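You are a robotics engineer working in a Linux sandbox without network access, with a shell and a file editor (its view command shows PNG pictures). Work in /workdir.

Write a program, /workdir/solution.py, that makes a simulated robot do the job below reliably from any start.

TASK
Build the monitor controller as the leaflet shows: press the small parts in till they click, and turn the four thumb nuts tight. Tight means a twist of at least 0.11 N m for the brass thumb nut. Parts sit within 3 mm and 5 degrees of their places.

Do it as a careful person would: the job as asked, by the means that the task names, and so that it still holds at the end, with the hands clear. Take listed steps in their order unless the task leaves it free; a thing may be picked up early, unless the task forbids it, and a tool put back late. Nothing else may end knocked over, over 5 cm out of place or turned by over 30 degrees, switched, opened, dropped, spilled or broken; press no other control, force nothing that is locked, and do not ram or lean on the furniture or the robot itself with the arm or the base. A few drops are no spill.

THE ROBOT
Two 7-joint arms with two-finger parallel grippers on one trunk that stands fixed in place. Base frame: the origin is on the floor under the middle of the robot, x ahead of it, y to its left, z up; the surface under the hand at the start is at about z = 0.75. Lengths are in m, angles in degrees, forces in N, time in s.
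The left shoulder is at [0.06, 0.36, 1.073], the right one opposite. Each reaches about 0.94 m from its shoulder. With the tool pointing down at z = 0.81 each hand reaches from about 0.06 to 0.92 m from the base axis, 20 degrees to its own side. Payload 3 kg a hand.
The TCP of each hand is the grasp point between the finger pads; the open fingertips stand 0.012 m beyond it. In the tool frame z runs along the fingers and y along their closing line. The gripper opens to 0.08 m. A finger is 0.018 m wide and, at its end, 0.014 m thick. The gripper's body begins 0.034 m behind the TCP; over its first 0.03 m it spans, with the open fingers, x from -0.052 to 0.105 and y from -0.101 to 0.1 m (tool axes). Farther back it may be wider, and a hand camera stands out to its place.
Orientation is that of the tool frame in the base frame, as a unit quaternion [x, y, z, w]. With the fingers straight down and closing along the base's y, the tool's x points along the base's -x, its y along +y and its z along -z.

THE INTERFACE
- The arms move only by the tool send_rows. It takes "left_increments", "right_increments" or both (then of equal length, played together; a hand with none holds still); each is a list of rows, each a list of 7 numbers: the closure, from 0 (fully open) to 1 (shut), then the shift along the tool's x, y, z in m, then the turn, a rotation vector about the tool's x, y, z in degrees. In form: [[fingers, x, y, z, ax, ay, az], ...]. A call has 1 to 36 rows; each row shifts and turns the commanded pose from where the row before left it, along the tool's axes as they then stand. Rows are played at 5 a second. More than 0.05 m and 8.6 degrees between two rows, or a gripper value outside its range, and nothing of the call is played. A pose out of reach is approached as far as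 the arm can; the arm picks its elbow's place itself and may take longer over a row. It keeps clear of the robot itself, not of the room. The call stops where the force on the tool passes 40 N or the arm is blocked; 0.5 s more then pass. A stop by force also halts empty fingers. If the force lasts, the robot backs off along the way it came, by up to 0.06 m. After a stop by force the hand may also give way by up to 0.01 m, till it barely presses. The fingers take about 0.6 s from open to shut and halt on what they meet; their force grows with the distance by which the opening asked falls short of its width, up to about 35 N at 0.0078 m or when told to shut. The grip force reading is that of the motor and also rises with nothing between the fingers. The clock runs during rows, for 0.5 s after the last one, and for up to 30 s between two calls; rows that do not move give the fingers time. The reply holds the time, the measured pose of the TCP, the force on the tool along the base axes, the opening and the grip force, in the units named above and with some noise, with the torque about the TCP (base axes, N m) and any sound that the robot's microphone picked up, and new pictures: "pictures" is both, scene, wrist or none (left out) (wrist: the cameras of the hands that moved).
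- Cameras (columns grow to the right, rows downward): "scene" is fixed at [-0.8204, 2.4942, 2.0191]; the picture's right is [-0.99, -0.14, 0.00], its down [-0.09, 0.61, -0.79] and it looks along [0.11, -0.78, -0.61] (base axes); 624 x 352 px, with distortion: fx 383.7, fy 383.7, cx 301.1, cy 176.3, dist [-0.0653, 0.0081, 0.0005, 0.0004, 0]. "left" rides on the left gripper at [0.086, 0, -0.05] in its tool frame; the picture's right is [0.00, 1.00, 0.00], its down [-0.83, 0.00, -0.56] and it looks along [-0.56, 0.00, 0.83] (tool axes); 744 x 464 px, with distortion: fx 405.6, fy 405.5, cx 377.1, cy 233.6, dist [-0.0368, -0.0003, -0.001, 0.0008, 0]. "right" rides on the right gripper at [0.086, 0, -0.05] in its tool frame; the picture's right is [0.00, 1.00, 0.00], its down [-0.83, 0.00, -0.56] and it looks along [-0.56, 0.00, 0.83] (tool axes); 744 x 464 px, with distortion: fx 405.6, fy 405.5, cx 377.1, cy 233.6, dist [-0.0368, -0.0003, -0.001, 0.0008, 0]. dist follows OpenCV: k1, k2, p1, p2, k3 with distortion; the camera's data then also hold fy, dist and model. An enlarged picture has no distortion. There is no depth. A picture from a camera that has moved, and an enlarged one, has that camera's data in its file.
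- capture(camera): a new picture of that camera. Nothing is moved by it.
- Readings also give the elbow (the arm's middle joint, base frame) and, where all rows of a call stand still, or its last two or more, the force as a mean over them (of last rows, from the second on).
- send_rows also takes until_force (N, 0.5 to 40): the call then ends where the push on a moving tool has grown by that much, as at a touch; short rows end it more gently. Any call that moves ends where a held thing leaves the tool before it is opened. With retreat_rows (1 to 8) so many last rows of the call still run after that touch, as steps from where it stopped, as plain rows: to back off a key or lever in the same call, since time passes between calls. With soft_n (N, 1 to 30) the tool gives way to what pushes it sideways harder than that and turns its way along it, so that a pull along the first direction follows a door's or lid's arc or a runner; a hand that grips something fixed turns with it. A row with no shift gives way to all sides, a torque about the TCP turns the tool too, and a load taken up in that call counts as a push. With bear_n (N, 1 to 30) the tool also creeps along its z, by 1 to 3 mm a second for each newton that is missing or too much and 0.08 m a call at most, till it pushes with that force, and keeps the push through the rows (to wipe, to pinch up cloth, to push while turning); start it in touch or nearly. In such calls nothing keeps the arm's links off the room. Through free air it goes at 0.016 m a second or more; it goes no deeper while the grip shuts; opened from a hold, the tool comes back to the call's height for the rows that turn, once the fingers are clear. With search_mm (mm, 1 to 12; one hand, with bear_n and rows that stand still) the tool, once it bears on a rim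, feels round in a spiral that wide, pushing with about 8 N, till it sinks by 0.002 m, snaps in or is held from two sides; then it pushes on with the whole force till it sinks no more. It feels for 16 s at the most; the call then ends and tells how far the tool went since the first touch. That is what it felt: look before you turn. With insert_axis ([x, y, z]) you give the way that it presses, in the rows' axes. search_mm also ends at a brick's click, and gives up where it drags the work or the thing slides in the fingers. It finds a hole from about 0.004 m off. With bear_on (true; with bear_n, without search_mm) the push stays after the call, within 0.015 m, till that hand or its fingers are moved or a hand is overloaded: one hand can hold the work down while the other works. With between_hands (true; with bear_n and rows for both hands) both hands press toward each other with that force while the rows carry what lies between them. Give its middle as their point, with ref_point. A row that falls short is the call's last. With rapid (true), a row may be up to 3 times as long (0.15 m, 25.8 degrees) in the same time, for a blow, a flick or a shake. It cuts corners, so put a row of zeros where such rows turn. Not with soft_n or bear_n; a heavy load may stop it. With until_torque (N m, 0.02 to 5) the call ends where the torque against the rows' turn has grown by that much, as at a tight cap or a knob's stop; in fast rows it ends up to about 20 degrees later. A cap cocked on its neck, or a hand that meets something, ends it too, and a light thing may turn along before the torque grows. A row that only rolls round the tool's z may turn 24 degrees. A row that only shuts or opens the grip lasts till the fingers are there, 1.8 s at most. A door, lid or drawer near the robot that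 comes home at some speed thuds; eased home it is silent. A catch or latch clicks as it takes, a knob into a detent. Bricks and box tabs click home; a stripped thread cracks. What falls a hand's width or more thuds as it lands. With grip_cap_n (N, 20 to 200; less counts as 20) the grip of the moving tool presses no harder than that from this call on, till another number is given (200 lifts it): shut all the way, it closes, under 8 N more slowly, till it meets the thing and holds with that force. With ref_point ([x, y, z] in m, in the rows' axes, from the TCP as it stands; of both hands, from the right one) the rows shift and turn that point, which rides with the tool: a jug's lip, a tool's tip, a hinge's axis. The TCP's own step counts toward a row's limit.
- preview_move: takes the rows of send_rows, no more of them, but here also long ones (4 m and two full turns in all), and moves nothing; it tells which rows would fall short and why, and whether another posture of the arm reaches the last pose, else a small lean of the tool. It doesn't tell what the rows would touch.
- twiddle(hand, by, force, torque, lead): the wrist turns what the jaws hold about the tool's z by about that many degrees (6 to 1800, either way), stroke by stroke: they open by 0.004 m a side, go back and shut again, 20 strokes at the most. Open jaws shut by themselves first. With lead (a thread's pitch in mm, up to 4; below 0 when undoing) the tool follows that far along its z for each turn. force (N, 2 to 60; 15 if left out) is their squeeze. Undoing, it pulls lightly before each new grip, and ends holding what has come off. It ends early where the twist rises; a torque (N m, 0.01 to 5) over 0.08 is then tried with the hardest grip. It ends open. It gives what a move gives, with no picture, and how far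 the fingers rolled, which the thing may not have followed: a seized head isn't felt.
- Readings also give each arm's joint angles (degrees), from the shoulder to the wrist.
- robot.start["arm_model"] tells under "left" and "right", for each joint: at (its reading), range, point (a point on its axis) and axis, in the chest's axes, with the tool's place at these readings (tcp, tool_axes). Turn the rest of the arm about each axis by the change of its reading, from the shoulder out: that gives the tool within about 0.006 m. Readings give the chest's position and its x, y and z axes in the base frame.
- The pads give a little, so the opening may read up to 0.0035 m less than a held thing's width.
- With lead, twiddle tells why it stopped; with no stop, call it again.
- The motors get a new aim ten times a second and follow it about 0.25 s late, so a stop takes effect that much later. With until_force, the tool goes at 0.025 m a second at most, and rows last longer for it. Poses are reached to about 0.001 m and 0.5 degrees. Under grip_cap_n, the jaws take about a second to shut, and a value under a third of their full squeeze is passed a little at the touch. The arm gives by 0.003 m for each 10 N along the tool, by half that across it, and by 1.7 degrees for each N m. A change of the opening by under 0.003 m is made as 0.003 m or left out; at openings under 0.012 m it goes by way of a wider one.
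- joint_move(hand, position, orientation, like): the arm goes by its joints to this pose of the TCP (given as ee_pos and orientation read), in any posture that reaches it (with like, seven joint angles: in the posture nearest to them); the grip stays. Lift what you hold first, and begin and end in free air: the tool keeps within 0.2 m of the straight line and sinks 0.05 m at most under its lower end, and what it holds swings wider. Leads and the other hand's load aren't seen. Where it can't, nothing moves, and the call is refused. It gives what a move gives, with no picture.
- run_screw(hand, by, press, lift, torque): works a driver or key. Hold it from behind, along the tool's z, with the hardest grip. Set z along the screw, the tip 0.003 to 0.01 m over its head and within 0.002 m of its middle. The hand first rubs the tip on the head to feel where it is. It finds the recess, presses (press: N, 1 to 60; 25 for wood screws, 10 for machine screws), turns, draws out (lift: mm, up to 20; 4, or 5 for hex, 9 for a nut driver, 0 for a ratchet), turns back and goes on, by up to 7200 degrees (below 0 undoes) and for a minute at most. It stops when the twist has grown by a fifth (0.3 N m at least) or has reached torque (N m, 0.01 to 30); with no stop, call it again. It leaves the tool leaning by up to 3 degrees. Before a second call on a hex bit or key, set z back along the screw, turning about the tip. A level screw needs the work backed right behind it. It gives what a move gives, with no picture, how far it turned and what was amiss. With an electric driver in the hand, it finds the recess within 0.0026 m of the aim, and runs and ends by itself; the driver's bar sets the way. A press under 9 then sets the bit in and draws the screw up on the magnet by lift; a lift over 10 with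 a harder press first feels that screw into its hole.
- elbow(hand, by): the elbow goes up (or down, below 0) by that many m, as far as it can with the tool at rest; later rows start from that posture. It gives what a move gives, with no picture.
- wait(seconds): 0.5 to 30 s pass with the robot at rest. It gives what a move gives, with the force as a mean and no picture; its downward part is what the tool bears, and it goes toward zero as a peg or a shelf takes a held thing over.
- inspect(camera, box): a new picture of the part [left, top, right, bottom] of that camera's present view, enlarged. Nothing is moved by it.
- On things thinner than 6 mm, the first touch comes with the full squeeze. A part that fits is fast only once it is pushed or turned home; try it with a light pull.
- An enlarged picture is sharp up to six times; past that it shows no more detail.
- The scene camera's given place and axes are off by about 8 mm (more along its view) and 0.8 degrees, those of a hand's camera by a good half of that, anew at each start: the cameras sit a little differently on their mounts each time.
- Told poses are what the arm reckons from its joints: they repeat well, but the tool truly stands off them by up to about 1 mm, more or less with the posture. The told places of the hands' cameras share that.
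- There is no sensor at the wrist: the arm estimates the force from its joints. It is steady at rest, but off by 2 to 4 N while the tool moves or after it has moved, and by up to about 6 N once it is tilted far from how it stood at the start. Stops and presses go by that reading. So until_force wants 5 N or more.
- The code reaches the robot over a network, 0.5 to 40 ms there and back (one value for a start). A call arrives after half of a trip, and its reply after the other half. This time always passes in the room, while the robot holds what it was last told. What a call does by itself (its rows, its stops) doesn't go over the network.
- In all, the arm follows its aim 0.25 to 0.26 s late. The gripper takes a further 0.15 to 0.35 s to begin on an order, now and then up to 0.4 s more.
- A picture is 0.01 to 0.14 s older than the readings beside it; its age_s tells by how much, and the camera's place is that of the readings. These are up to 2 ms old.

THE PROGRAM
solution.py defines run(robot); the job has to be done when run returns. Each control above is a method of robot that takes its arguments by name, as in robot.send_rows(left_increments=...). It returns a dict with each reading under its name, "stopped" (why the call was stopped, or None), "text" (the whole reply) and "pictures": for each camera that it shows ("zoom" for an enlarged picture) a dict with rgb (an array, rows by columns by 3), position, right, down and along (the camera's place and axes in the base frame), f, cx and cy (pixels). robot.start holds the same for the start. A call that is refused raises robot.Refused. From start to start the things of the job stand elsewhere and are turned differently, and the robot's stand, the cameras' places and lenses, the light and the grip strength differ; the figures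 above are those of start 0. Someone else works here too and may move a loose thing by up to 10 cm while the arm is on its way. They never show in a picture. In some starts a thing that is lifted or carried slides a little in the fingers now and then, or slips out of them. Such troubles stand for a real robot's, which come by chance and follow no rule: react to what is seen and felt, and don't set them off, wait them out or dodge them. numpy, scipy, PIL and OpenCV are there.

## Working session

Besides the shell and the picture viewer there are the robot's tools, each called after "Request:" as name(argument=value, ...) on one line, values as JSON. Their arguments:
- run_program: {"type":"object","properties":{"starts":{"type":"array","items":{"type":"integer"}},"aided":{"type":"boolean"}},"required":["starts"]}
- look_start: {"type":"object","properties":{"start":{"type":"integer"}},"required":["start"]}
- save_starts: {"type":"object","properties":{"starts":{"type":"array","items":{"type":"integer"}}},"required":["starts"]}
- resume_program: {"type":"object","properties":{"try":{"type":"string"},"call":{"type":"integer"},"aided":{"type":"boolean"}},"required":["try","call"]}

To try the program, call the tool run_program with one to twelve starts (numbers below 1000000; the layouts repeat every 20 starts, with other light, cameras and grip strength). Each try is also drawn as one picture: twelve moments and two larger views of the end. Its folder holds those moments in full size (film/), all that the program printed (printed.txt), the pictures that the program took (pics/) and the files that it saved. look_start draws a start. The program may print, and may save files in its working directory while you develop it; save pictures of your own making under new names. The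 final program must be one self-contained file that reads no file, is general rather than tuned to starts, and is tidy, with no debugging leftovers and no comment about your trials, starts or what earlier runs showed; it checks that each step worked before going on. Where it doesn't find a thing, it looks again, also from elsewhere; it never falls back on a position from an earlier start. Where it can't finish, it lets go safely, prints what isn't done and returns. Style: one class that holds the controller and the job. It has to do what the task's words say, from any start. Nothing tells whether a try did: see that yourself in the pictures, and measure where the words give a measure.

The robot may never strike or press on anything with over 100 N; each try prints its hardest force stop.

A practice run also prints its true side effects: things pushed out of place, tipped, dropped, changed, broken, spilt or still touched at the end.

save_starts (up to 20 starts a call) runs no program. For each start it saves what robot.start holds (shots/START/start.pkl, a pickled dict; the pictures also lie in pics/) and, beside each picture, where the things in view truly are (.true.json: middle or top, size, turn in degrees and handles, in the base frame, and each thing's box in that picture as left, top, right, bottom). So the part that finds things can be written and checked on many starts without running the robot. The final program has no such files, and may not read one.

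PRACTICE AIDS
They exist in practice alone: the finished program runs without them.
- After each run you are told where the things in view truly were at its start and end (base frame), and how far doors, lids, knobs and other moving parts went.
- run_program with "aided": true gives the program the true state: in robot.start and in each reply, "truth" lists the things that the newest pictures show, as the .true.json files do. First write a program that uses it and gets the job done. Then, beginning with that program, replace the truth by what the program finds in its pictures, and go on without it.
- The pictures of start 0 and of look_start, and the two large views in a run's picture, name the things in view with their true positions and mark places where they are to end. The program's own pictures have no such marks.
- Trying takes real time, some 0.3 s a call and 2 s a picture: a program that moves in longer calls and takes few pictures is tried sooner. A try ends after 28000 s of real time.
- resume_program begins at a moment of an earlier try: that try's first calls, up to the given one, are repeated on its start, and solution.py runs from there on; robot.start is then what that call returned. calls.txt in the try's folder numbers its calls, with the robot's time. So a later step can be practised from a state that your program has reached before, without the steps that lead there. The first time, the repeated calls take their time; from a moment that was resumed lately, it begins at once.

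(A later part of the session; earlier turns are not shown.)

```bash
cd /workdir && cat src/40_builder.py
```

```text
class Builder:
    """Drives the two arms, keeps track of where everything is, and builds the controller."""

    def __init__(self, robot):
        self.robot = robot
        self.hands = [Record(side=side, sign=sign, load=None, closure=0.0, lens=robot.start["pictures"][side])
                      for side, sign in (("left", 1), ("right", -1))]
        self.read(robot.start)
        for hand, other in zip(self.hands, self.hands[::-1]):
            eye = shift(*1000 * np.array(hand.lens["position"]))
            axes = np.transpose([hand.lens[axis] for axis in ("right", "down", "along")])
            eye[:3, :3] = Rotation.from_matrix(axes).as_matrix()
            hand.other, hand.aim, hand.mount = other, hand.tool, inverse(hand.tool) @ eye
        self.base = Record(name="base", form=FORMS["base"], pose=None, seat=np.eye(4))
        self.built, self.loose, self.fixtures = [self.base], [], []
        self.mat = self.leaflet = self.last_goal = None
        self.phantoms, self.setbacks, self.surveys, self.clicked = [], [], 0, False

    # Motion

    def read(self, reply):
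        for hand in self.hands:
            hand.tool = shift(*1000 * np.array(reply[hand.side + "_ee_pos"]))
            hand.tool[:3, :3] = Rotation.from_quat(reply[hand.side + "_orientation"]).as_matrix()
            hand.width = 1000 * reply[hand.side + "_width"]
            hand.elbow = 1000 * np.array(reply[hand.side + "_elbow"])
            if hand.load:
                hand.load.pose = hand.tool @ hand.hold
        if any(sound in str(reply.get("heard")) for sound in ("snap", "click")):
            self.clicked = True
        return reply

    def send(self, hand, poses, **options):
        """Plays poses as rows and keeps track of the commanded pose. Tells whether a touch ended them."""
        steps = [inverse(before) @ after for before, after in zip([hand.aim, *poses], poses)]
        rows = [[hand.closure, *(step[:3, 3] / 1000).tolist(), *rotation_vector(step).tolist()] for step in steps]
        stopped = self.read(self.robot.send_rows(**{hand.side + "_increments": rows}, **options))["stopped"]
        if not stopped:
            hand.aim = poses[-1]
        elif "on the row's line" in stopped:
            start, along = hand.aim[:3, 3], unit(poses[-1][:3, 3] - hand.aim[:3, 3])
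            hand.aim = placed(poses[-1], start + along * ((hand.tool[:3, 3] - start) @ along))
        else:
            hand.aim = hand.tool
        if stopped and not ("until_force" in options and "force" in stopped):
            raise RuntimeError(stopped)
        return bool(stopped)

    def move(self, hand, goal, stride=32, high=False):
        """Moves through free air; if high, then above all parts and with the elbow kept in."""
        poses = path(hand.sign, hand.aim, goal, stride)
        poses = [self.lifted(hand, pose) for pose in poses] if high else poses
        for chunk in np.array_split(poses, len(poses) // 12 + 1):
            self.send(hand, [*chunk, chunk[-1]])
            outward = unit(np.cross(UP, hand.tool[:3, 3] - 207 * hand.tool[:3, 2] - shoulder(hand.sign)))
            if high and (hand.elbow - shoulder(hand.sign)) @ outward * hand.sign > 70:
                self.read(self.robot.elbow(hand=hand.side, by=0.3))
        for _ in range(2):
            error = inverse(hand.tool) @ hand.aim
            if norm(error[:3, 3]) < 2 and norm(rotation_vector(error)) < 1.2:
                return
            hand.aim = hand.tool
            self.send(hand, path(hand.sign, hand.aim, poses[-1], 10)[:35] + poses[-1:])
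        hand.aim = hand.tool
        raise RuntimeError(f"the {hand.side} hand doesn't get to where it should")

    def feel(self, hand, goal, force=8, stride=4):
        """Moves the measured pose to a goal, or till it touches. Tells whether it did touch."""
        goal = goal @ inverse(hand.tool) @ hand.aim
        poses = path(hand.sign, hand.aim, goal, max(stride, norm(goal[:3, 3] - hand.aim[:3, 3]) / 30))
        return self.send(hand, poses + poses[-1:], until_force=force)

    def lifted(self, hand, pose):
        """A pose moved, where need be, up above the studs and away from the leaflet."""
        points = apply(pose, hand_form(round(hand.width)).corners)
        if hand.load:
            points = np.vstack([points, apply(pose @ hand.hold, hand.load.form.corners)])
        rise = max(MAT + 75 - points[:, 2].min(), 0)
        if self.leaflet is None:
            return shift(z=rise) @ pose
        facing = self.leaflet[:3, 0]
        depth = ((points + rise * UP - self.leaflet[:3, 3]) @ facing).max() + 15
        return shift(-max(depth, 0) / facing[0], 0, rise) @ pose

    def travel(self, hand, goal, opening=None, alone=True):
        """Goes up, across and down; the other hand gets out of the way first."""
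        if alone:
            self.park(hand.other)
        if norm((self.lifted(hand, hand.aim) - hand.aim)[:3, 3]) > 2:
            self.move(hand, self.lifted(hand, hand.aim), 20)
        self.last_goal = hand, goal
        self.move(hand, goal, high=True)
        if opening and abs(hand.width - opening) > 1:
            self.open(hand, opening)
        if norm((hand.aim - goal)[:3, 3]) > 0.1:
            self.move(hand, goal, 12)

    def park(self, hand):
        if norm((hand.aim - parking(hand.sign))[:3, 3]) > 10:
            self.travel(hand, parking(hand.sign), alone=False)

    def open(self, hand, opening, **options):
        hand.closure = float(np.clip(1 - opening / 80, 0, 1))
        self.send(hand, [hand.aim] * 2, **options)

    def shut(self, hand, name, grasp):
        self.open(hand, 0, grip_cap_n=HOLDS[name].squeeze)
        if not -3.6 < hand.width - grasp.width < 1.5:
            raise RuntimeError(f"the fingers shut to {hand.width:.1f} mm on the {name}")

    def release(self, hand, opening):
        self.loose.append(hand.load)
        hand.load = None
        self.open(hand, opening)

    # Looking

    def picture(self, hand, point=None, radius=0):
        """A view through a hand's camera, enlarged round a point if one is given."""
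        size = np.array(hand.lens["rgb"].shape[1::-1])
        middle = half = size / 2
        if point is not None:
            x, y, z = apply(inverse(hand.tool @ hand.mount), point) * [hand.lens["f"], hand.lens["f"], 1]
            half = half * np.clip(hand.lens["f"] * radius / z / half[1], 0.17, 1)
            middle = np.clip([x / z + hand.lens["cx"], y / z + hand.lens["cy"]], half, size - half)
        box = np.r_[middle - half, middle + half].round().astype(int).tolist()
        picture = self.robot.inspect(camera=hand.side, box=box)["pictures"]["zoom"]
        if self.mat is None:
            colours = picture["rgb"][::4, ::4].reshape(-1, 3).astype(float)
            bluish = np.vstack([colours[colours[:, 2] > 1.5 * colours[:, 0] + 5], MAT_COLOUR])
            hand.gain = MAT_COLOUR / np.maximum(np.median(bluish, axis=0), 10)
        view = make_view(picture, hand.tool, hand.mount, hand.gain, finger_form(round(hand.width)))
        view.carried = [(hand.load.form, hand.load.pose)] if hand.load else []
        return view

    def close_up(self, hand, thing):
        return self.picture(hand, apply(thing.pose, thing.form.middle), norm(thing.form.size) / 2 + 10)

    def obstacles(self, but=None):
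        return self.fixtures + [(thing.form, thing.pose) for thing in self.built + self.loose if thing is not but]

    def screen(self, views, thing):
        """Notes in each view what hides some of a thing."""
        points = apply(thing.pose, thing.form.frame[::3])
        for view in views:
            others = self.obstacles(thing) + [other for other in view.carried if other[0] is not thing.form]
            view.screens = [other for other in others if hides(*other, view.eye[:3, 3], points).any()]
        return views

    def ground(self, point):
        return MAT if (abs(apply(inverse(self.mat), point)[:2]) < MAT_FORM.size[:2] / 2).all() else TABLE

    def overlook(self, hand, x, y, z):
        """A wide view from a camera position."""
        tool = turn(y=12) @ DOWN
        self.travel(hand, placed(tool, [x, y, z] - (tool @ hand.mount)[:3, 3]), opening=80)
        return self.picture(hand)

    def orient(self):
        """Finds the mat, then learns from it where the cameras sit."""
        views = []
        for x, y in ((335, 200), (480, 330), (400, 60)):
            views += [self.overlook(hand, x, hand.sign * y, MAT + 410) for hand in self.hands]
            self.mat = find_mat(views)
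            if self.mat is not None:
                break
        else:
            raise RuntimeError("the mat isn't to be seen")
        self.leaflet = self.mat @ LEAFLET_ON_MAT
        views = self.survey()
        for hand, own in zip(self.hands, (views[:4], views[4:])):
            hand.mount, self.mat = calibrate(own, hand.mount, self.mat)
            for view in own:
                view.eye = view.tool @ hand.mount
        self.mat = shift(*self.mat[:2, 3], MAT) @ turn(z=heading(self.mat[:3, 0]))
        self.leaflet = fit(views, LEAFLET_FORM, self.mat @ LEAFLET_ON_MAT, [5, 15, 0.3, 0.1, 0.5, 2], reach=16)
        self.fixtures = [(MAT_FORM, shift(z=-1.5) @ self.mat), (LEAFLET_FORM, self.leaflet),
                         *[(form, self.mat) for form in MAT_FITTINGS]]
        self.take_stock(views)

    def survey(self):
        """Four wide views by each hand, from other places each time."""
        stray = np.random.default_rng(self.surveys).uniform(-1, 1, 3) * [40, 50, 20] * (self.surveys > 0)
        self.surveys += 1
        spots = {1: [(-210, 330, 330), (-60, 330, 300), (-60, 110, 300), (-210, 110, 330)],
                 -1: [(-210, -230, 330), (-60, -230, 300), (-60, -20, 300), (-210, -20, 330)]}
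        return [self.overlook(hand, *(self.mat[:3, 3] + spot + stray)) for hand in self.hands for spot in spots[hand.sign]]

    def take_stock(self, views):
        """Finds the work and all loose parts in the views of a survey."""
        host = self.host("board")
        wanted = [stage.name for stage in STAGES[len(self.built) - 1:]]
        margin = np.array([50, 40, 0]) * min(self.surveys - 1, 3)
        seen = sightings(views, {host.name, *wanted}, self.mat[:3, 3] + [-195, -420, -1] - margin,
                         self.mat[:3, 3] + [186, 450, 37 + 20 * (len(self.built) > 1)] + margin * [0, 1, 0])
        found = self.candidates(views, host.name, seen[host.name], [host] * (host.pose is not None), host.seat[2, 3])
        score, pose = best_of(found + [(0, None)])
        if score < 0.3:
            raise RuntimeError(f"the {host.name} isn't to be seen")
        self.place_work(pose @ inverse(host.seat))
        known, self.loose = self.loose, []
        for names in (set(wanted) & set(LARGE), set(wanted) - set(LARGE)):
            found = [(score, name, pose) for name in sorted(names) for score, pose in self.candidates(
                views, name, seen[name], [thing for thing in known if thing.name == name], 8 * (name == "cover"))]
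            for score, name, pose in sorted(found, key=lambda one: -one[0]):
                points = apply(pose, FORMS[name].skin.point)
                inside = np.any([distance(*other, points) < -1 for other in self.obstacles()], axis=0)
                twice = any(norm(apply(thing.pose, thing.form.middle) - points.mean(0)) < 8 for thing in self.loose)
                missing = wanted.count(name) > sum(thing.name == name for thing in self.loose)
                if score > 0.3 and missing and inside.mean() < 0.1 and not twice:
                    self.loose.append(Record(name=name, form=FORMS[name], pose=pose))

    def candidates(self, views, name, seen, known, height):
        """Ratings and poses for a kind of part, where it was known to be and where its paint was seen."""
        found = []
        for thing in known:
            near = best_views(views, apply(thing.pose, thing.form.middle))
            found += [polish(near, name, thing.pose, [1, 1, 1, 2, 2, 2], restarts=0)] if near else []
        for point in seen[:{"spacer": 30, "nut": 8, "cover": 5}.get(name, 3) + self.surveys - 1, :3]:
            point = np.r_[point[:2], MAT + height + 7] if name in LARGE else point
            near = best_views(views, point)
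            found += [search(near, name, point, 45 if name in LARGE else 4, self.ground(point) + height)] if near else []
        return [(score - 0.15 * sum(name == other and norm((pose - there)[:3, 3]) < 25 for other, there in self.phantoms),
                 pose) for score, pose in found]

    def host(self, name):
        """The built part of this name, or else the base."""
        return next((thing for thing in self.built if thing.name == name), self.base)

    def place_work(self, base_pose):
        for thing in self.built:
            thing.pose = base_pose @ thing.seat

    def views_of(self, thing):
        """Two close-ups of a thing from different sides."""
        middle, points = apply(thing.pose, thing.form.middle), apply(thing.pose, thing.form.skin.point[::8])
        blockers, options = [other for other in self.obstacles(thing) if other[0] is not FORMS["cover"]], []
        for hand, yaw, lean in product(self.hands, range(-180, 180, 30), (-15, 0, 12)):
            tool = turn(z=yaw) @ turn(y=lean) @ DOWN
            eye = tool @ hand.mount
            tool = self.lifted(hand, placed(tool, middle - eye[:3, 2] * (240 if thing.name in LARGE else 190) - eye[:3, 3]))
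            eye = apply(tool, hand.mount[:3, 3])
            cost = strain(hand.sign, tool) + self.setback(hand, tool) + between(middle - eye, (tool @ hand.mount)[:3, 2]) / 10
            if cost < 9:
                cost += 4 * np.any([hides(*other, eye, points) for other in blockers], axis=0).mean()
                options.append(Record(cost=cost + abs(yaw) / 120, hand=hand, tool=tool, ray=middle - eye))
        pairs = [pair for pair in combinations(options, 2)
                 if pair[0].hand is pair[1].hand and between(pair[0].ray, pair[1].ray) > 27]
        if not pairs:
            raise RuntimeError(f"the {thing.name} is out of reach")
        views = []
        for option in min(pairs, key=lambda pair: pair[0].cost + pair[1].cost):
            self.travel(option.hand, option.tool, opening=80)
            views.append(self.close_up(option.hand, thing))
        return self.screen(views, thing)

    def study(self, thing):
        """Measures the pose of a loose part from close by."""
        name, views = thing.name, self.views_of(thing)
        middle = apply(thing.pose, thing.form.middle)
        ground, top = self.ground(middle), apply(thing.pose, thing.form.corners)[:, 2].max()
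        found = [polish(views, name, thing.pose, [3, 3, 2, 5, 5, 8], restarts=0)]
        if name not in LARGE:
            found.append(search(views, name, np.r_[middle[:2], top - 2], 4, ground))
        score, pose = polish(views, name, best_of(found)[1], [0.8, 0.8, 0.8, *[90 / norm(thing.form.size)] * 3])
        if score < 0.36:
            self.phantoms.append((name, thing.pose))
< truncated lines 268-328 >
...)],
                            self.obstacles(hand.load))

    def plan_handover(self, giver, given, stage):
        """The pose of a part at which the other hand takes it from above, and that hand's grasp."""
        taker, spot, best = giver.other, self.free_spots()[0] + 130 * UP, Record(cost=np.inf)
        meetings = np.array([shift(*spot) @ turn(x=-taker.sign * lean) @ turn(z=spin)
                             for lean in (30, 45, 60, 75, 90) for spin in range(0, 360, 15)])
        for grasp in top_grasps(stage.name):
            onward = self.plan_put(taker, grasp, stage).cost
            for twin in TWINS[stage.name] if onward < best.cost else []:
                costs = strain(giver.sign, meetings @ given.pose) + strain(taker.sign, meetings @ twin @ grasp.pose)
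                if onward + costs.min() < best.cost:
                    room = gap(hand_form(round(given.width)), given.pose, hand_form(grasp.opening), twin @ grasp.pose)
                    cost = onward + costs.min() + crowding(room + 0.5)
                    if cost < best.cost:
                        best = Record(cost=cost, meeting=meetings[costs.argmin()], twin=twin, grasp=grasp)
        return best

    def plan_pick(self, thing, grasps, onward=None):
        poses = thing.pose @ np.array(TWINS[thing.name])
        return self.easiest([(hand, grasp, poses @ grasp.approach) for hand in self.hands for grasp in grasps],
                            self.obstacles(thing), onward)

    def plan_fetch(self, thing, stage):
        """A pick from which a part gets to its seat: straight, or else by way of the other hand."""
        plan = self.plan_pick(thing, top_grasps(thing.name), lambda hand, grasp: self.plan_put(hand, grasp, stage))
        plan.straight = True
        if plan.cost == np.inf:
            plan = self.plan_pick(thing, low_grasps(thing.name), lambda hand, grasp: self.plan_handover(hand, grasp, stage))
            plan.straight = False
        return plan

    def free_spots(self):
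        """Points on the mat with room round them, the handiest first."""
        spots = apply(self.mat, [(x, y, 0) for x in range(-130, 81, 15) for y in range(-270, 271, 15)])
        taken = np.vstack([apply(pose, form.frame[::4]) for form, pose in self.obstacles() if form is not MAT_FORM])
        room = KDTree(taken[:, :2]).query(spots[:, :2])[0]
        room[distance(self.base.form, self.base.pose, spots + 7.5 * UP) < 5] = 0
        return spots[np.argsort(norm(spots[:, :2] - [520, 0]) / 100 - np.minimum(room, 60) / 12)]

    def plan_set_down(self, hand, stage):
        """A tool pose that lays the held part level on a free spot, best one from which it can be fetched."""
        load, grasp = hand.load, Record(**{**vars(hand.grasp), "pose": inverse(hand.hold)})
        ways = (attitudes(load.name, True)[:, None] @ np.array(TWINS[load.name])).reshape(-1, 4, 4)
        plans = []
        for spot in self.free_spots()[:60:3]:
            poses = grounded(load.form, shift(*spot) @ ways, MAT + 0.5)
            for pose in poses[np.argsort(strain(hand.sign, poses @ grasp.pose))[:8]]:
                plan = self.easiest([(hand, grasp, (pose @ grasp.pose)[None])], self.obstacles())
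                if plan.cost < np.inf and all(gap(load.form, pose, *other) > 4 for other in self.obstacles()[1:]):
                    plans.append(plan)
                    if self.plan_fetch(Record(name=load.name, form=load.form, pose=pose), stage).cost < np.inf:
                        return plan.tool
            if len(plans) > 24:
                break
        if not plans:
            raise RuntimeError(f"there is no place to put the {load.name} down")
        return plans[0].tool

    # Handling

    def take(self, thing, plan):
        """Shuts a hand on a thing, after a last look at it."""
        hand, grasp, way = plan.hand, plan.grasp, inverse(thing.pose) @ plan.tool
        self.travel(hand, plan.tool @ shift(z=-28), grasp.opening)
        views = self.screen([self.close_up(hand, thing)], thing)
        score, thing.pose = polish(views, thing.name, thing.pose, [1, 1, 0.3, 0.5, 0.5, 1], restarts=0)
        if score < 0.25:
            raise RuntimeError(f"the {thing.name} has moved")
        goal = thing.pose @ way
        self.feel(hand, goal @ shift(z=-9), stride=6)
        self.feel(hand, goal, stride=3)
        miss = apply(inverse(goal), hand.tool[:3, 3])
        if norm(miss) > 2.5:
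            raise RuntimeError(f"the fingers meet something on their way to the {thing.name}")
        self.shut(hand, thing.name, grasp)
        return shift(-miss[0], 0, -miss[2]) @ inverse(grasp.pose)

    def carry(self, hand, thing, hold, grasp):
        hand.load, hand.hold, hand.grasp, hand.held_width = thing, hold, grasp, hand.width
        self.loose = [other for other in self.loose if other is not thing]

    def check_grip(self, hand):
        if hand.width < hand.held_width - 2.5:
            raise RuntimeError(f"the {hand.load.name} has slipped from the fingers")

    def pick(self, thing, plan):
        hand = plan.hand
        self.carry(hand, thing, self.take(thing, plan), plan.grasp)
        self.move(hand, shift(z=25) @ hand.aim, 8)
        self.check_grip(hand)
        self.sight_load(hand)
        return hand

    def set_down(self, hand, stage):
        goal = self.plan_set_down(hand, stage)
        self.travel(hand, shift(z=22) @ goal)
        self.feel(hand, shift(z=-2) @ goal, force=6, stride=3)
        self.release(hand, hand.grasp.opening + 2)
        self.move(hand, hand.aim @ shift(z=-28), 10)

    def hand_over(self, giver, stage):
        taker, load = giver.other, giver.load
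        plan = self.plan_handover(giver, Record(pose=inverse(giver.hold), width=giver.width), stage)
        if plan.cost == np.inf:
            raise RuntimeError(f"the other hand can't get at the {load.name}")
        self.travel(giver, plan.meeting @ inverse(giver.hold))
        self.check_grip(giver)
        self.sight_load(giver)
        way = plan.twin @ plan.grasp.pose
        self.travel(taker, load.pose @ way @ shift(z=-110), plan.grasp.opening, alone=False)
        views = []
        for offset in (shift(50, 0, -70), shift(z=-18)):
            self.move(taker, load.pose @ way @ offset, 16)
            views.append(self.close_up(taker, load))
            views[-1].screens = [(hand_form(round(giver.width)), giver.tool)]
        score, pose = polish(views, load.name, load.pose, [1.5, 1.5, 1.5, 1.5, 1.5, 1.5], restarts=4)
        if score < 0.25:
            raise RuntimeError(f"the {load.name} isn't seen in the other hand")
        goal = pose @ way
        self.feel(taker, goal @ shift(z=-8))
        self.feel(taker, goal, stride=2.5)
        miss = apply(inverse(goal), taker.tool[:3, 3])
        if norm(miss) > 2:
            raise RuntimeError(f"the fingers meet something on their way to the {load.name}")
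        self.shut(taker, load.name, plan.grasp)
        self.carry(taker, load, shift(-miss[0], 0, -miss[2]) @ inverse(plan.grasp.pose), plan.grasp)
        giver.load = None
        self.withdraw(giver)
        self.check_grip(taker)
        return taker

    def withdraw(self, hand):
        """Opens an empty hand and backs it away, also from the other hand."""
        self.open(hand, max(hand.width + 10, 14))
        self.move(hand, hand.aim @ shift(8, 0, -15), 6)
        self.move(hand, hand.aim @ shift(25, 0, -80), 25)

    def fetch(self, thing, stage):
        """Gets a part into a hand that can put it in. It is moved to a better place first if need be."""
        for _ in range(3):
            plan = self.plan_fetch(thing, stage)
            if plan.cost < np.inf:
                hand = self.pick(thing, plan)
                return hand if plan.straight else self.hand_over(hand, stage)
            plan = self.plan_pick(thing, any_grasps(thing.name))
            if plan.cost == np.inf:
                break
            self.set_down(self.pick(thing, plan), stage)
            self.study(thing)
        raise RuntimeError(f"there is no way to grasp the {thing.name}")

    def insert(self, hand, stage):
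        """Lowers the held part into its seat by sight and touch, and lets it go."""
        load = hand.load
        plan = self.plan_put(hand, Record(**{**vars(hand.grasp), "pose": inverse(hand.hold)}), stage)
        if plan.cost == np.inf:
            raise RuntimeError(f"the {load.name} can't be put in as it is held")
        seat = shift(z=-2) @ inverse(self.base.pose) @ plan.tool @ hand.hold
        if stage.name == "board":
            self.base.pose, seat = self.base.pose @ seat @ inverse(stage.seat), stage.seat

        def above(height, x=0, y=0):
            return self.base.pose @ shift(z=height) @ seat @ inverse(hand.hold) @ shift(x, y)

        host = "board" if stage.clicks else "base"
        aside = min((self.lifted(hand, above(stage.depth + 35, 0, y)) for y in (-65, 65)), key=lambda pose: strain(hand.sign, pose))
        self.travel(hand, aside)
        self.check_grip(hand)
        self.sight_load(hand)
        views = [self.picture(hand)]
        self.sight_work(views, host)
        self.travel(hand, above(stage.depth + 9))
        self.check_grip(hand)
        self.sight_load(hand)
        views += [self.picture(hand)]
        self.sight_work(views, host, reach=1)
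        self.clicked = False
        rim = stage.depth
        for x, y in ((0, 0), (0.9, 0), (-0.9, 0), (0, 0.8), (0, -0.8), (1.8, 0), (0, 0), (-1.8, 0), (0.9, 0), (-0.9, 0)):
            self.feel(hand, above(stage.depth + 3, x, y))
            self.feel(hand, above(-1.5, x, y), force=7, stride=2.5)
            height = (inverse(self.base.pose) @ load.pose - seat)[2, 3]
            if height < min(rim, stage.depth + 1.2) - 1.1:
                break
            rim = max(rim, height)
            self.move(hand, shift(z=stage.depth + 7 - height) @ hand.aim, 5)
        else:
            raise RuntimeError(f"the {load.name} doesn't go in")
        if stage.clicks and not self.clicked:
            self.feel(hand, shift(z=-16) @ hand.tool, force=16, stride=2)
        elif stage.name != "nut" and height > 1.5:
            self.feel(hand, shift(z=-height - 5) @ hand.tool, force=14, stride=2.5)
        self.release(hand, hand.grasp.opening)

    def press(self, thing, stage):
        """Presses a part home with shut fingertips, till it clicks."""
        top = 2 * thing.form.middle[2]
        tips = Record(width=0, opening=0, cost=0)
        tools = self.base.pose @ stage.seat @ shift(z=top + 1.5 + TIP) @ np.array(ANY_WAY[::6]) @ DOWN
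        plan = self.easiest([(hand, tips, tools) for hand in self.hands], self.obstacles(thing))
        if plan.cost == np.inf:
            raise RuntimeError(f"no hand can press the {thing.name}")
        hand = plan.hand
        self.travel(hand, plan.tool @ shift(z=-14), opening=0.1)
        for force, stride in ((30, 2), (38, 4)):
            if not self.clicked:
                self.feel(hand, plan.tool @ shift(z=28), force, stride)
                self.move(hand, plan.tool @ shift(z=-14), 8)

    def tighten(self, hand, nut):
        """Runs a nut down its stud till the twist is well over what is asked for."""
        for _ in range(7):
            reply = self.read(self.robot.twiddle(hand=hand.side, by=720, force=15, torque=0.16, lead=0.7))
            hand.aim, hand.closure = hand.tool, 1 - hand.width / 80
            if "twist" in str(reply["stopped"]):
                return
        raise RuntimeError("the nut doesn't get tight")

    def confirm(self, thing, stage):
        """Checks by sight that a part is in its seat; from then on it belongs to the work."""
        self.loose = [other for other in self.loose if other is not thing]
        thing.seat, thing.pose = stage.seat, self.base.pose @ stage.seat
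        self.built.append(thing)

    # The job

    def clear_base(self):
        """Slides the base a little if a stud is out of reach or too near the leaflet."""
        self.sight_work(self.views_of(self.base), "base")

        def trouble(slide):
            tools = shift(*slide) @ self.base.pose @ np.array([shift(*stud, 65) for stud in STUDS]) @ DOWN
            reach = np.min([stretch(hand.sign, tools) for hand in self.hands], axis=0).max()
            depth = ((tools[:, :3, 3] + 34 * UP - self.leaflet[:3, 3]) @ self.leaflet[:3, 0]).max() + 95
            return max(reach - 680, depth + 15, 0) + norm(slide) / 20

        slide = min((apply(turn(z=angle), [length, 0, 0]) for angle in range(120, 241, 15) for length in (0, 15, 25, 35, 42)),
                    key=trouble)
        if norm(slide):
            plan = self.plan_pick(self.base, top_grasps("base"))
            if plan.cost == np.inf:
                return
            self.take(self.base, plan)
            self.feel(plan.hand, shift(*slide) @ plan.hand.tool, force=20)
            self.place_work(shift(*slide) @ self.base.pose)
            self.open(plan.hand, plan.grasp.opening + 4)
            self.move(plan.hand, shift(z=35) @ plan.hand.aim, 12)
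            self.take_stock(self.survey())

    def install(self, stage):
        if stage.name == "board":
            self.clear_base()
        seat = self.base.pose @ stage.seat
        things = [thing for thing in self.loose if thing.name == stage.name]
        if not things:
            raise RuntimeError(f"no {stage.name} is to be seen")
        thing = min(things, key=lambda thing: norm((thing.pose - seat)[:3, 3]))
        self.study(thing)
        hand = self.fetch(thing, stage)
        self.insert(hand, stage)
        if stage.name == "nut":
            self.tighten(hand, thing)
        self.move(hand, shift(z=30) @ hand.aim, 8)
        if stage.clicks and not self.clicked:
            self.press(thing, stage)
        self.confirm(thing, stage)

    def recover(self, stage):
        """Gets the hands free and clear after a mishap, and takes stock anew."""
        self.setbacks.append(self.last_goal)
        for hand in self.hands:
            if hand.load and hand.width < hand.held_width - 2.5:
                hand.load = None
            if not hand.load and norm((hand.aim - parking(hand.sign))[:3, 3]) > 10:
                self.withdraw(hand)
                self.park(hand)
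        for hand in self.hands:
            if hand.load:
                self.set_down(hand, stage)
        self.take_stock(self.survey())

    def build(self):
        self.orient()
        for stage in STAGES[len(self.built) - 1:]:
            for attempt in range(8):
                try:
                    if attempt:
                        self.recover(stage)
                    self.install(stage)
                    break
                except (RuntimeError, self.robot.Refused) as mishap:
                    print(f"Trouble with the {stage.name}: {mishap}")
            else:
                break
        for hand in self.hands:
            self.park(hand)


def run(robot):
    Builder(robot).build()
```

```bash
cd /workdir && sed -n 262,332p src/40_builder.py
```

```text
        found = [polish(views, name, thing.pose, [3, 3, 2, 5, 5, 8], restarts=0)]
        if name not in LARGE:
            found.append(search(views, name, np.r_[middle[:2], top - 2], 4, ground))
        score, pose = polish(views, name, best_of(found)[1], [0.8, 0.8, 0.8, *[90 / norm(thing.form.size)] * 3])
        if score < 0.36:
            self.phantoms.append((name, thing.pose))
            raise RuntimeError(f"the {name} isn't where it was seen")
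        if name in ROUND:
            pose = pose @ turn(z=heading(pose[2, :2]) - 90)
        thing.pose = shift(z=max(ground - apply(pose, thing.form.frame)[:, 2].min(), 0) * (
            self.ground(min(apply(pose, thing.form.frame), key=lambda point: point[2])) == ground)) @ pose

    def sight_work(self, views, name, reach=4):
        """Brings the pose of the work up to date by its base or its board."""
        host = self.host(name)
        pose = fit(self.screen(views, host), host.form, host.pose, [reach, reach, 0.8, 0.3, 0.3, reach], reach)
        if rating(views, host.name, pose) < 0.3:
            raise RuntimeError(f"the {host.name} has moved")
        self.place_work(pose @ inverse(host.seat))

    def sight_load(self, hand):
        """Measures how a part sits in the fingers."""
        load = hand.load
        views = self.screen([self.close_up(hand, load)], load)
        spread = [1, 0.3, 0.5, 0.5, 0.7, 0.5] if load.name in LARGE else [0.7, 0.3, 0.7, 0.7, 2, 0.7]
        score, load.pose = polish(views, load.name, load.pose, spread, hand.tool, restarts=4)
        hand.hold = inverse(hand.tool) @ load.pose
        if score < 0.25:
            raise RuntimeError(f"the {load.name} doesn't sit well in the fingers")

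    # Planning

    def setback(self, hand, tool):
        """A cost for poses near those at which something went wrong."""
        return sum(1.5 for failed, there in self.setbacks if failed is hand and norm((tool - there)[:3, 3]) < 60
                   and norm((tool - there)[:3, :3].ravel()) < 0.5)

    def room(self, tool, grasp, obstacles):
        """The least room that the hand has on its way into a grasp."""
        least = 8
        for opening, back in ((grasp.opening, 0), (round(grasp.width), 0), (grasp.opening, 12), (grasp.opening, 28)):
            form, pose = hand_form(opening), tool @ shift(z=-back)
            least = min(least, apply(pose, form.corners)[:, 2].min() - TABLE + 1.5)
            for other in obstacles:
                if least > 0.3 and norm(apply(other[1], other[0].middle) - tool[:3, 3]) < norm(other[0].size) / 2 + 150:
                    least = min(least, gap(form, pose, *other))
        return least

    def easiest(self, options, obstacles, onward=None):
        """The best of some (hand, grasp, tool poses) by strain, room and the cost of going on from it."""
        ranked = [(cost + grasp.cost, hand, grasp, tool) for hand, grasp, tools in options
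                  for cost, tool in zip(strain(hand.sign, tools), tools) if cost < np.inf]
        best, onward_costs = Record(cost=np.inf), {}
        for cost, hand, grasp, tool in sorted(ranked, key=lambda one: one[0]):
            key = hand.side, id(grasp)
            if cost + onward_costs.get(key, 0) < best.cost:
                cost += crowding(self.room(tool, grasp, obstacles)) + self.setback(hand, tool)
                if onward and cost < best.cost and key not in onward_costs:
                    onward_costs[key] = onward(hand, grasp).cost
                if cost + onward_costs.get(key, 0) < best.cost:
                    best = Record(cost=cost + onward_costs.get(key, 0), hand=hand, grasp=grasp, tool=tool)
        return best

    def plan_put(self, hand, grasp, stage):
        twins = np.array(TWINS["base" if stage.name == "board" else stage.name])
        twins = twins[-twins[:, 2, :3] @ grasp.pose[:3, 2] > 0.8]
        return self.easiest([(hand, grasp, self.base.pose @ shift(z=2) @ stage.seat @ twins @ grasp.pose)],
                            self.obstacles(hand.load))

    def plan_handover(self, giver, given, stage):
        """The pose of a part at which the other hand takes it from above, and that hand's grasp."""
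```

```bash
cd /workdir && cat src/00_head.py src/10_shapes.py src/15_parts.py
```

```text
"""Builds the monitor controller with two arms and their hand cameras.

Lengths are in mm, angles in degrees, forces in N. A pose is a 4 x 4 matrix, in the robot's
base frame unless its name says otherwise.
"""
from functools import cache
from itertools import combinations, permutations, product
from types import SimpleNamespace as Record

import cv2
import numpy as np
from scipy.spatial import KDTree
from scipy.spatial.transform import Rotation


def shift(x=0.0, y=0.0, z=0.0):
    pose = np.eye(4)
    pose[:3, 3] = x, y, z
    return pose


def turn(x=0.0, y=0.0, z=0.0):
    """The pose of a rotation vector."""
    pose = np.eye(4)
    pose[:3, :3] = cv2.Rodrigues(np.radians([x, y, z], dtype=float))[0]
    return pose


def inverse(pose):
    back = np.eye(4)
    back[:3, :3] = pose[:3, :3].T
    back[:3, 3] = -pose[:3, :3].T @ pose[:3, 3]
    return back


def apply(pose, points):
    return np.asarray(points, float) @ pose[:3, :3].T + pose[:3, 3]


def placed(pose, point):
    """The same orientation at another point."""
    return shift(*(np.asarray(point) - pose[:3, 3])) @ pose


def rotation_vector(pose):
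    return Rotation.from_matrix(pose[:3, :3]).as_rotvec(degrees=True)


def norm(vectors):
    return np.linalg.norm(vectors, axis=-1)


def unit(vectors):
    return vectors / (norm(vectors)[..., None] + 1e-12)


def heading(vector):
    return np.degrees(np.arctan2(vector[1], vector[0]))


def wrap(angle, period=360):
    return (angle + period / 2) % period - period / 2


def between(a, b):
    """The angle between two directions."""
    return np.degrees(np.arccos(np.clip(unit(np.asarray(a, float)) @ unit(np.asarray(b, float)), -1, 1)))


def swing(a, b):
    """The shortest turn that takes direction a to direction b."""
    return turn(*(unit(np.cross(a, b)) * between(a, b)))


UP = np.array([0.0, 0.0, 1.0])
DOWN = turn(y=180)
TABLE = 750.0
MAT = TABLE + 7.0
TIP = 11.7


# Shapes: each thing is a few convex solids, each of one paint.

MAT_COLOUR = np.array([62, 92, 125])
COLOURS = [  # paint, then its hue, saturation and value in a picture that is balanced on the mat
    ("mat", (188, 216.5), (0.22, 2), (14, 999)),
    ("green", (85, 155), (0.14, 2), (20, 999)),
    ("brass", (30, 50), (0.45, 2), (14, 999)),
    ("brass", (45, 78), (0.3, 2), (14, 999)),
    ("red", (-32, 11), (0.48, 2), (20, 999)),
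    ("blue", (216.5, 245), (0.33, 2), (14, 999)),
    ("orange", (12, 30), (0.55, 2), (45, 999)),
    ("yellow", (36, 55), (0.5, 2), (25, 999)),
    ("black", (-99, 999), (-1, 2), (-99, 47)),
    ("black", (-99, 999), (-1, 0.22), (-99, 72)),
    ("white", (-99, 70), (-1, 0.42), (66, 999)),
    ("white", (-99, 999), (-1, 0.15), (66, 999)),
    ("pink", (-18, 14), (0.17, 0.5), (55, 999)),
]
PAINTS = [*dict.fromkeys(colour[0] for colour in COLOURS), "light", "dark"]


def solid(paint, foot, top, rounded=False, smooth=False):
    """The convex solid between two polygons that run anticlockwise.

    The upright edges of a rounded solid, and all edges of a smooth one, show only in its outline.
    """
    foot, top = np.asarray(foot, float), np.asarray(top, float)
    after = np.roll(np.arange(len(foot)), -1)
    sides = unit(np.cross(foot[after] - foot, top - foot))
    up = unit(np.cross(foot[1] - foot[0], foot[2] - foot[1]))
    edges, faces = [], []
    for i, j in enumerate(after):
        edges += [(foot[i], foot[j], sides[i], -up, smooth), (top[i], top[j], sides[i], up, smooth),
                  (foot[j], top[j], sides[i], sides[j], smooth or rounded)]
        faces += [(foot[i], foot[j], top[j]), (foot[i], top[j], top[i]),
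                  (top[i], top[j], top.mean(0)), (foot[j], foot[i], foot.mean(0))]
    normals = np.vstack([sides, up, -up])
    offsets = (normals * np.vstack([foot, top[0], foot[0]])).sum(1)
    return Record(paint=PAINTS.index(paint), corners=np.vstack([foot, top]), edges=edges,
                  faces=np.array(faces), planes=np.c_[normals, offsets])


def block(paint, size, z, at=(0, 0), top_size=None, top_at=None, smooth=False):
    square = np.array([[-0.5, -0.5], [0.5, -0.5], [0.5, 0.5], [-0.5, 0.5]])
    return solid(paint, np.c_[square * size + at, [z[0]] * 4],
                 np.c_[square * (top_size or size) + (top_at or at), [z[1]] * 4], smooth=smooth)


def rod(paint, diameter, z, at=(0, 0), sides=24):
    angles = np.arange(sides) * 2 * np.pi / sides
    ring = np.c_[np.cos(angles), np.sin(angles)] * diameter / 2 + at
    return solid(paint, np.c_[ring, [z[0]] * sides], np.c_[ring, [z[1]] * sides], rounded=sides > 6)


def shape(pitch, *solids, sheer=0.05):
    """Joins solids, with samples about a pitch apart along their edges and twice that on their faces.

    The solids hide only what lies deeper than sheer behind them.
    """
    corners = np.vstack([one.corners for one in solids])
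    form = Record(planes=np.vstack([one.planes for one in solids]), sheer=sheer, paint=solids[0].paint,
                  firsts=np.cumsum([0] + [len(one.planes) for one in solids[:-1]]), corners=corners,
                  middle=(corners.min(0) + corners.max(0)) / 2, size=np.ptp(corners, axis=0))
    rows = []
    for one in solids:
        for start, end, left, right, smooth in one.edges:
            count = int(norm(end - start) / pitch + 0.5) or int(norm(end - start) > 0.4)
            rows += [[*(start + (end - start) * (k + 0.5) / count), *unit(end - start), *left, *right, smooth,
                      one.paint] for k in range(count)]
    rows = np.array(rows)
    form.edge = Record(point=rows[:, :3], along=rows[:, 3:6], left=rows[:, 6:9], right=rows[:, 9:12],
                       smooth=rows[:, 12] > 0, paint=rows[:, 13].astype(int))
    form.frame = np.vstack([corners, form.edge.point])
    faces = np.vstack([one.faces for one in solids])
    paints = np.concatenate([[one.paint] * len(one.faces) for one in solids])
    spans = np.cross(faces[:, 1] - faces[:, 0], faces[:, 2] - faces[:, 0])
    tally = np.cumsum(norm(spans)) / 2
    chosen = np.searchsorted(tally, np.arange(pitch ** 2, tally[-1], 2 * pitch ** 2))
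    points = (faces[chosen] * np.random.default_rng(0).dirichlet(np.ones(3), len(chosen))[..., None]).sum(1)
    outer = distance(form, np.eye(4), points + unit(spans[chosen]) * 0.02) > 0
    form.skin = Record(point=points[outer], normal=unit(spans[chosen])[outer], paint=paints[chosen][outer])
    return form


def hides(form, pose, eye, points):
    """Whether a shape lies between the eye and each of the points."""
    back = inverse(pose)
    planes = form.planes.astype(np.float32)
    start = np.float32(apply(back, points)) @ planes[:, :3].T - planes[:, 3] + form.sheer
    slope = np.float32(apply(back, eye)) @ planes[:, :3].T - planes[:, 3] + form.sheer - start
    crossing = -start / np.where(slope == 0, 1e-9, slope)
    enter = np.maximum.reduceat(np.where(slope < 0, crossing, 0), form.firsts, axis=1)
    leave = np.minimum.reduceat(np.where(slope >= 0, crossing, 1), form.firsts, axis=1)
    return (enter < leave).any(1)


def distance(form, pose, points):
    """About how far each point lies outside a shape; below 0 it lies inside."""
    beyond = apply(inverse(pose), points) @ form.planes[:, :3].T - form.planes[:, 3]
    return np.maximum.reduceat(beyond, form.firsts, axis=1).min(1)


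def gap(form, pose, other, other_pose):
    """About how much room there is between two shapes, up to 8."""
    least = 8
    for (a, a_pose), (b, b_pose) in permutations([(form, pose), (other, other_pose)]):
        points = apply(inverse(a_pose) @ b_pose, b.frame)
        points = points[(abs(points - a.middle) < a.size / 2 + 8).all(1)]
        least = distance(a, np.eye(4), points).min(initial=least) if len(points) else least
    return least


# The kit. A part's z points up as it is built in; a small part's origin is the middle of its underside.

STUDS = list(product((-63, 63), (-22, 22)))
BOARD_TOP = 16.6
EITHER_WAY = [np.eye(4), turn(z=180)]
CUBE_WAYS = np.array([turn(*way) for way in Rotation.create_group("O").as_rotvec(degrees=True)])
ANY_WAY = [turn(z=angle) for angle in range(0, 360, 15)]


def module_shape(paint, width):
    return shape(1, block(paint, (width - 0.2, 5.2), (5.7, 21.6)), block("brass", (width - 4.9, 2.4), (0, 5.7)),
                 block("black", (0.61 * width - 3, 0.2), (11.6, 17.8), (0, -3)))


def bore(diameter, z, at=(0, 0), paint="dark"):
    return rod(paint, diameter, (z, z + 0.03), at, sides=12)


FORMS = {
    "base": shape(
        3, block("white", (168.6, 83), (7.3, 7.8)), block("black", (130, 44), (0, 7.3)),
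        *[rod("brass", 9, (7.8, 15), at, sides=6) for at in STUDS],
        *[rod("white", 4, (15, 54), at, sides=10) for at in STUDS]),
    "board": shape(
        2.5, block("green", (140, 58), (-1.6, 0)), block("white", (26.5, 26.5), (0, 5), (-12, 3)),
        block("black", (21.5, 21.5), (5, 5.03), (-12, 3), smooth=True),
        block("black", (15.9, 7.2), (0, 7), (-46, 4)), block("white", (21, 7.4), (0, 7), (20, 3)),
        block("orange", (19.4, 6.6), (0, 7), (54, 4)), block("green", (10.9, 8.9), (0, 7), (42.5, 20.5)),
        block("blue", (30.7, 10.7), (0, 12.4), (-26, -23.5)), block("white", (14.2, 10.5), (0, 6), (6, -23.5)),
        block("black", (8.6, 12.6), (0, 10.8), (34, -22.5)),
        *[bore(9.6, 0, at, "brass") for at in STUDS], *[bore(5.1, 0.03, at) for at in STUDS]),
    "heat sink": shape(
        1.5, block("black", (21.8, 21.8), (0, 2.7), smooth=True),
        *[block(paint, (1.08, 21.8), z, ((k - 3.5) * 2.96, 0), smooth=True)
          for k in range(8) for paint, z in (("black", (2.7, 16.7)), ("light", (16.7, 16.73)))]),
    "red module": module_shape("red", 16),
    "blue module": module_shape("blue", 21),
    "fuse": shape(1, block("orange", (18.9, 4.3), (6.3, 16.7)), block("orange", (19.4, 5.7), (16.7, 18.7)),
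                  *[block("white", (5.3, 0.3), (0, 6.3), (x, 0)) for x in (-4.6, 4.6)]),
    "jumper": shape(1, block("yellow", (10, 8.4), (5.7, 21.8), top_size=(11, 6.2)),
                    block("black", (6.9, 4.8), (0, 5.7))),
    "spacer": shape(2, rod("white", 12.1, (0.3, 27.7)), bore(5, 27.3), bore(5, 0.7), sheer=0.8),
    "cover": shape(2.5, block("dark", (146, 58), (0, 3), smooth=True),
                   *[bore(5.3, 1.5, at, "mat") for at in STUDS], sheer=2),
    "nut": shape(2, rod("brass", 18.5, (5.5, 11.3)), rod("brass", 9, (0.2, 5.5)), bore(4.6, 11.3), bore(4.4, 0.5),
                 sheer=0.8),
}
ROUND = ("spacer", "nut")
LARGE = ("base", "board", "cover")
TWINS = {
    "base": EITHER_WAY, "board": [np.eye(4)], "heat sink": EITHER_WAY, "red module": [np.eye(4)],
    "blue module": [np.eye(4)], "fuse": EITHER_WAY, "jumper": EITHER_WAY, "nut": ANY_WAY,
    "spacer": ANY_WAY + [way @ shift(z=28) @ turn(x=180) for way in ANY_WAY],
    "cover": EITHER_WAY + [way @ shift(z=3) @ turn(x=180) for way in EITHER_WAY],
}
HEAT_SINK_HULL = shape(1.5, block("black", (21.8, 21.8), (0, 16.7), smooth=True))
MAT_FORM = shape(10, block("mat", (320, 640), (-7, 0)))
LEAFLET_FORM = shape(10, block("white", (3, 420), (0, 297), smooth=True))
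LEAFLET_ON_MAT = shift(190, 0, -7) @ turn(y=27)
MAT_FITTINGS = [  # bars, holders and pins, in the frame of the mat
    shape(3, *[block("pink", (40, 8), (0, 8), at) for at in product((17.5, -86), (180, 250))]),
    shape(3, block("pink", (16, 30), (0, 8), (-21, -145)), block("pink", (20, 22), (0, 8), (-21, -210)),
          block("pink", (17, 26), (0, 8), (-96, -210)), block("pink", (17, 31), (0, 8), (-96, -275))),
    shape(2, *[rod("white", 3, (0, 8), (98.5, y), sides=6) for y in (144, 190, 236, 282)]),
    shape(2, *[rod("white", 3, (0, 5), (69, y), sides=6) for y in (-140, -188, -236, -284)]),
]
USUAL_UP = {"red module": (0, -1, 0), "blue module": (0, -1, 0), "fuse": (0, 1, 0), "jumper": (0, 1, 0)}


def stage(name, at, depth, clicks=False):
    """A part's seat in the frame of the base, and how far above it the part meets its guide."""
    return Record(name=name, seat=shift(*at), depth=depth, clicks=clicks)


STAGES = [
    stage("board", (0, 0, BOARD_TOP), 40),
    stage("heat sink", (-12, 3, BOARD_TOP + 2), 3.7, clicks=True),
    stage("blue module", (20, 3, BOARD_TOP + 1.4), 5.6, clicks=True),
    stage("red module", (-46, 4, BOARD_TOP + 1.4), 5.6, clicks=True),
    stage("fuse", (54, 4, BOARD_TOP + 0.7), 6.3, clicks=True),
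    stage("jumper", (42.5, 20.5, BOARD_TOP + 1.3), 5.7, clicks=True),
    *[stage("spacer", (*stud, BOARD_TOP), 38.4) for stud in STUDS],
    stage("cover", (0, 0, BOARD_TOP + 28), 10.4),
    *[stage("nut", (*stud, BOARD_TOP + 31), 7.4) for stud in STUDS],
]
```

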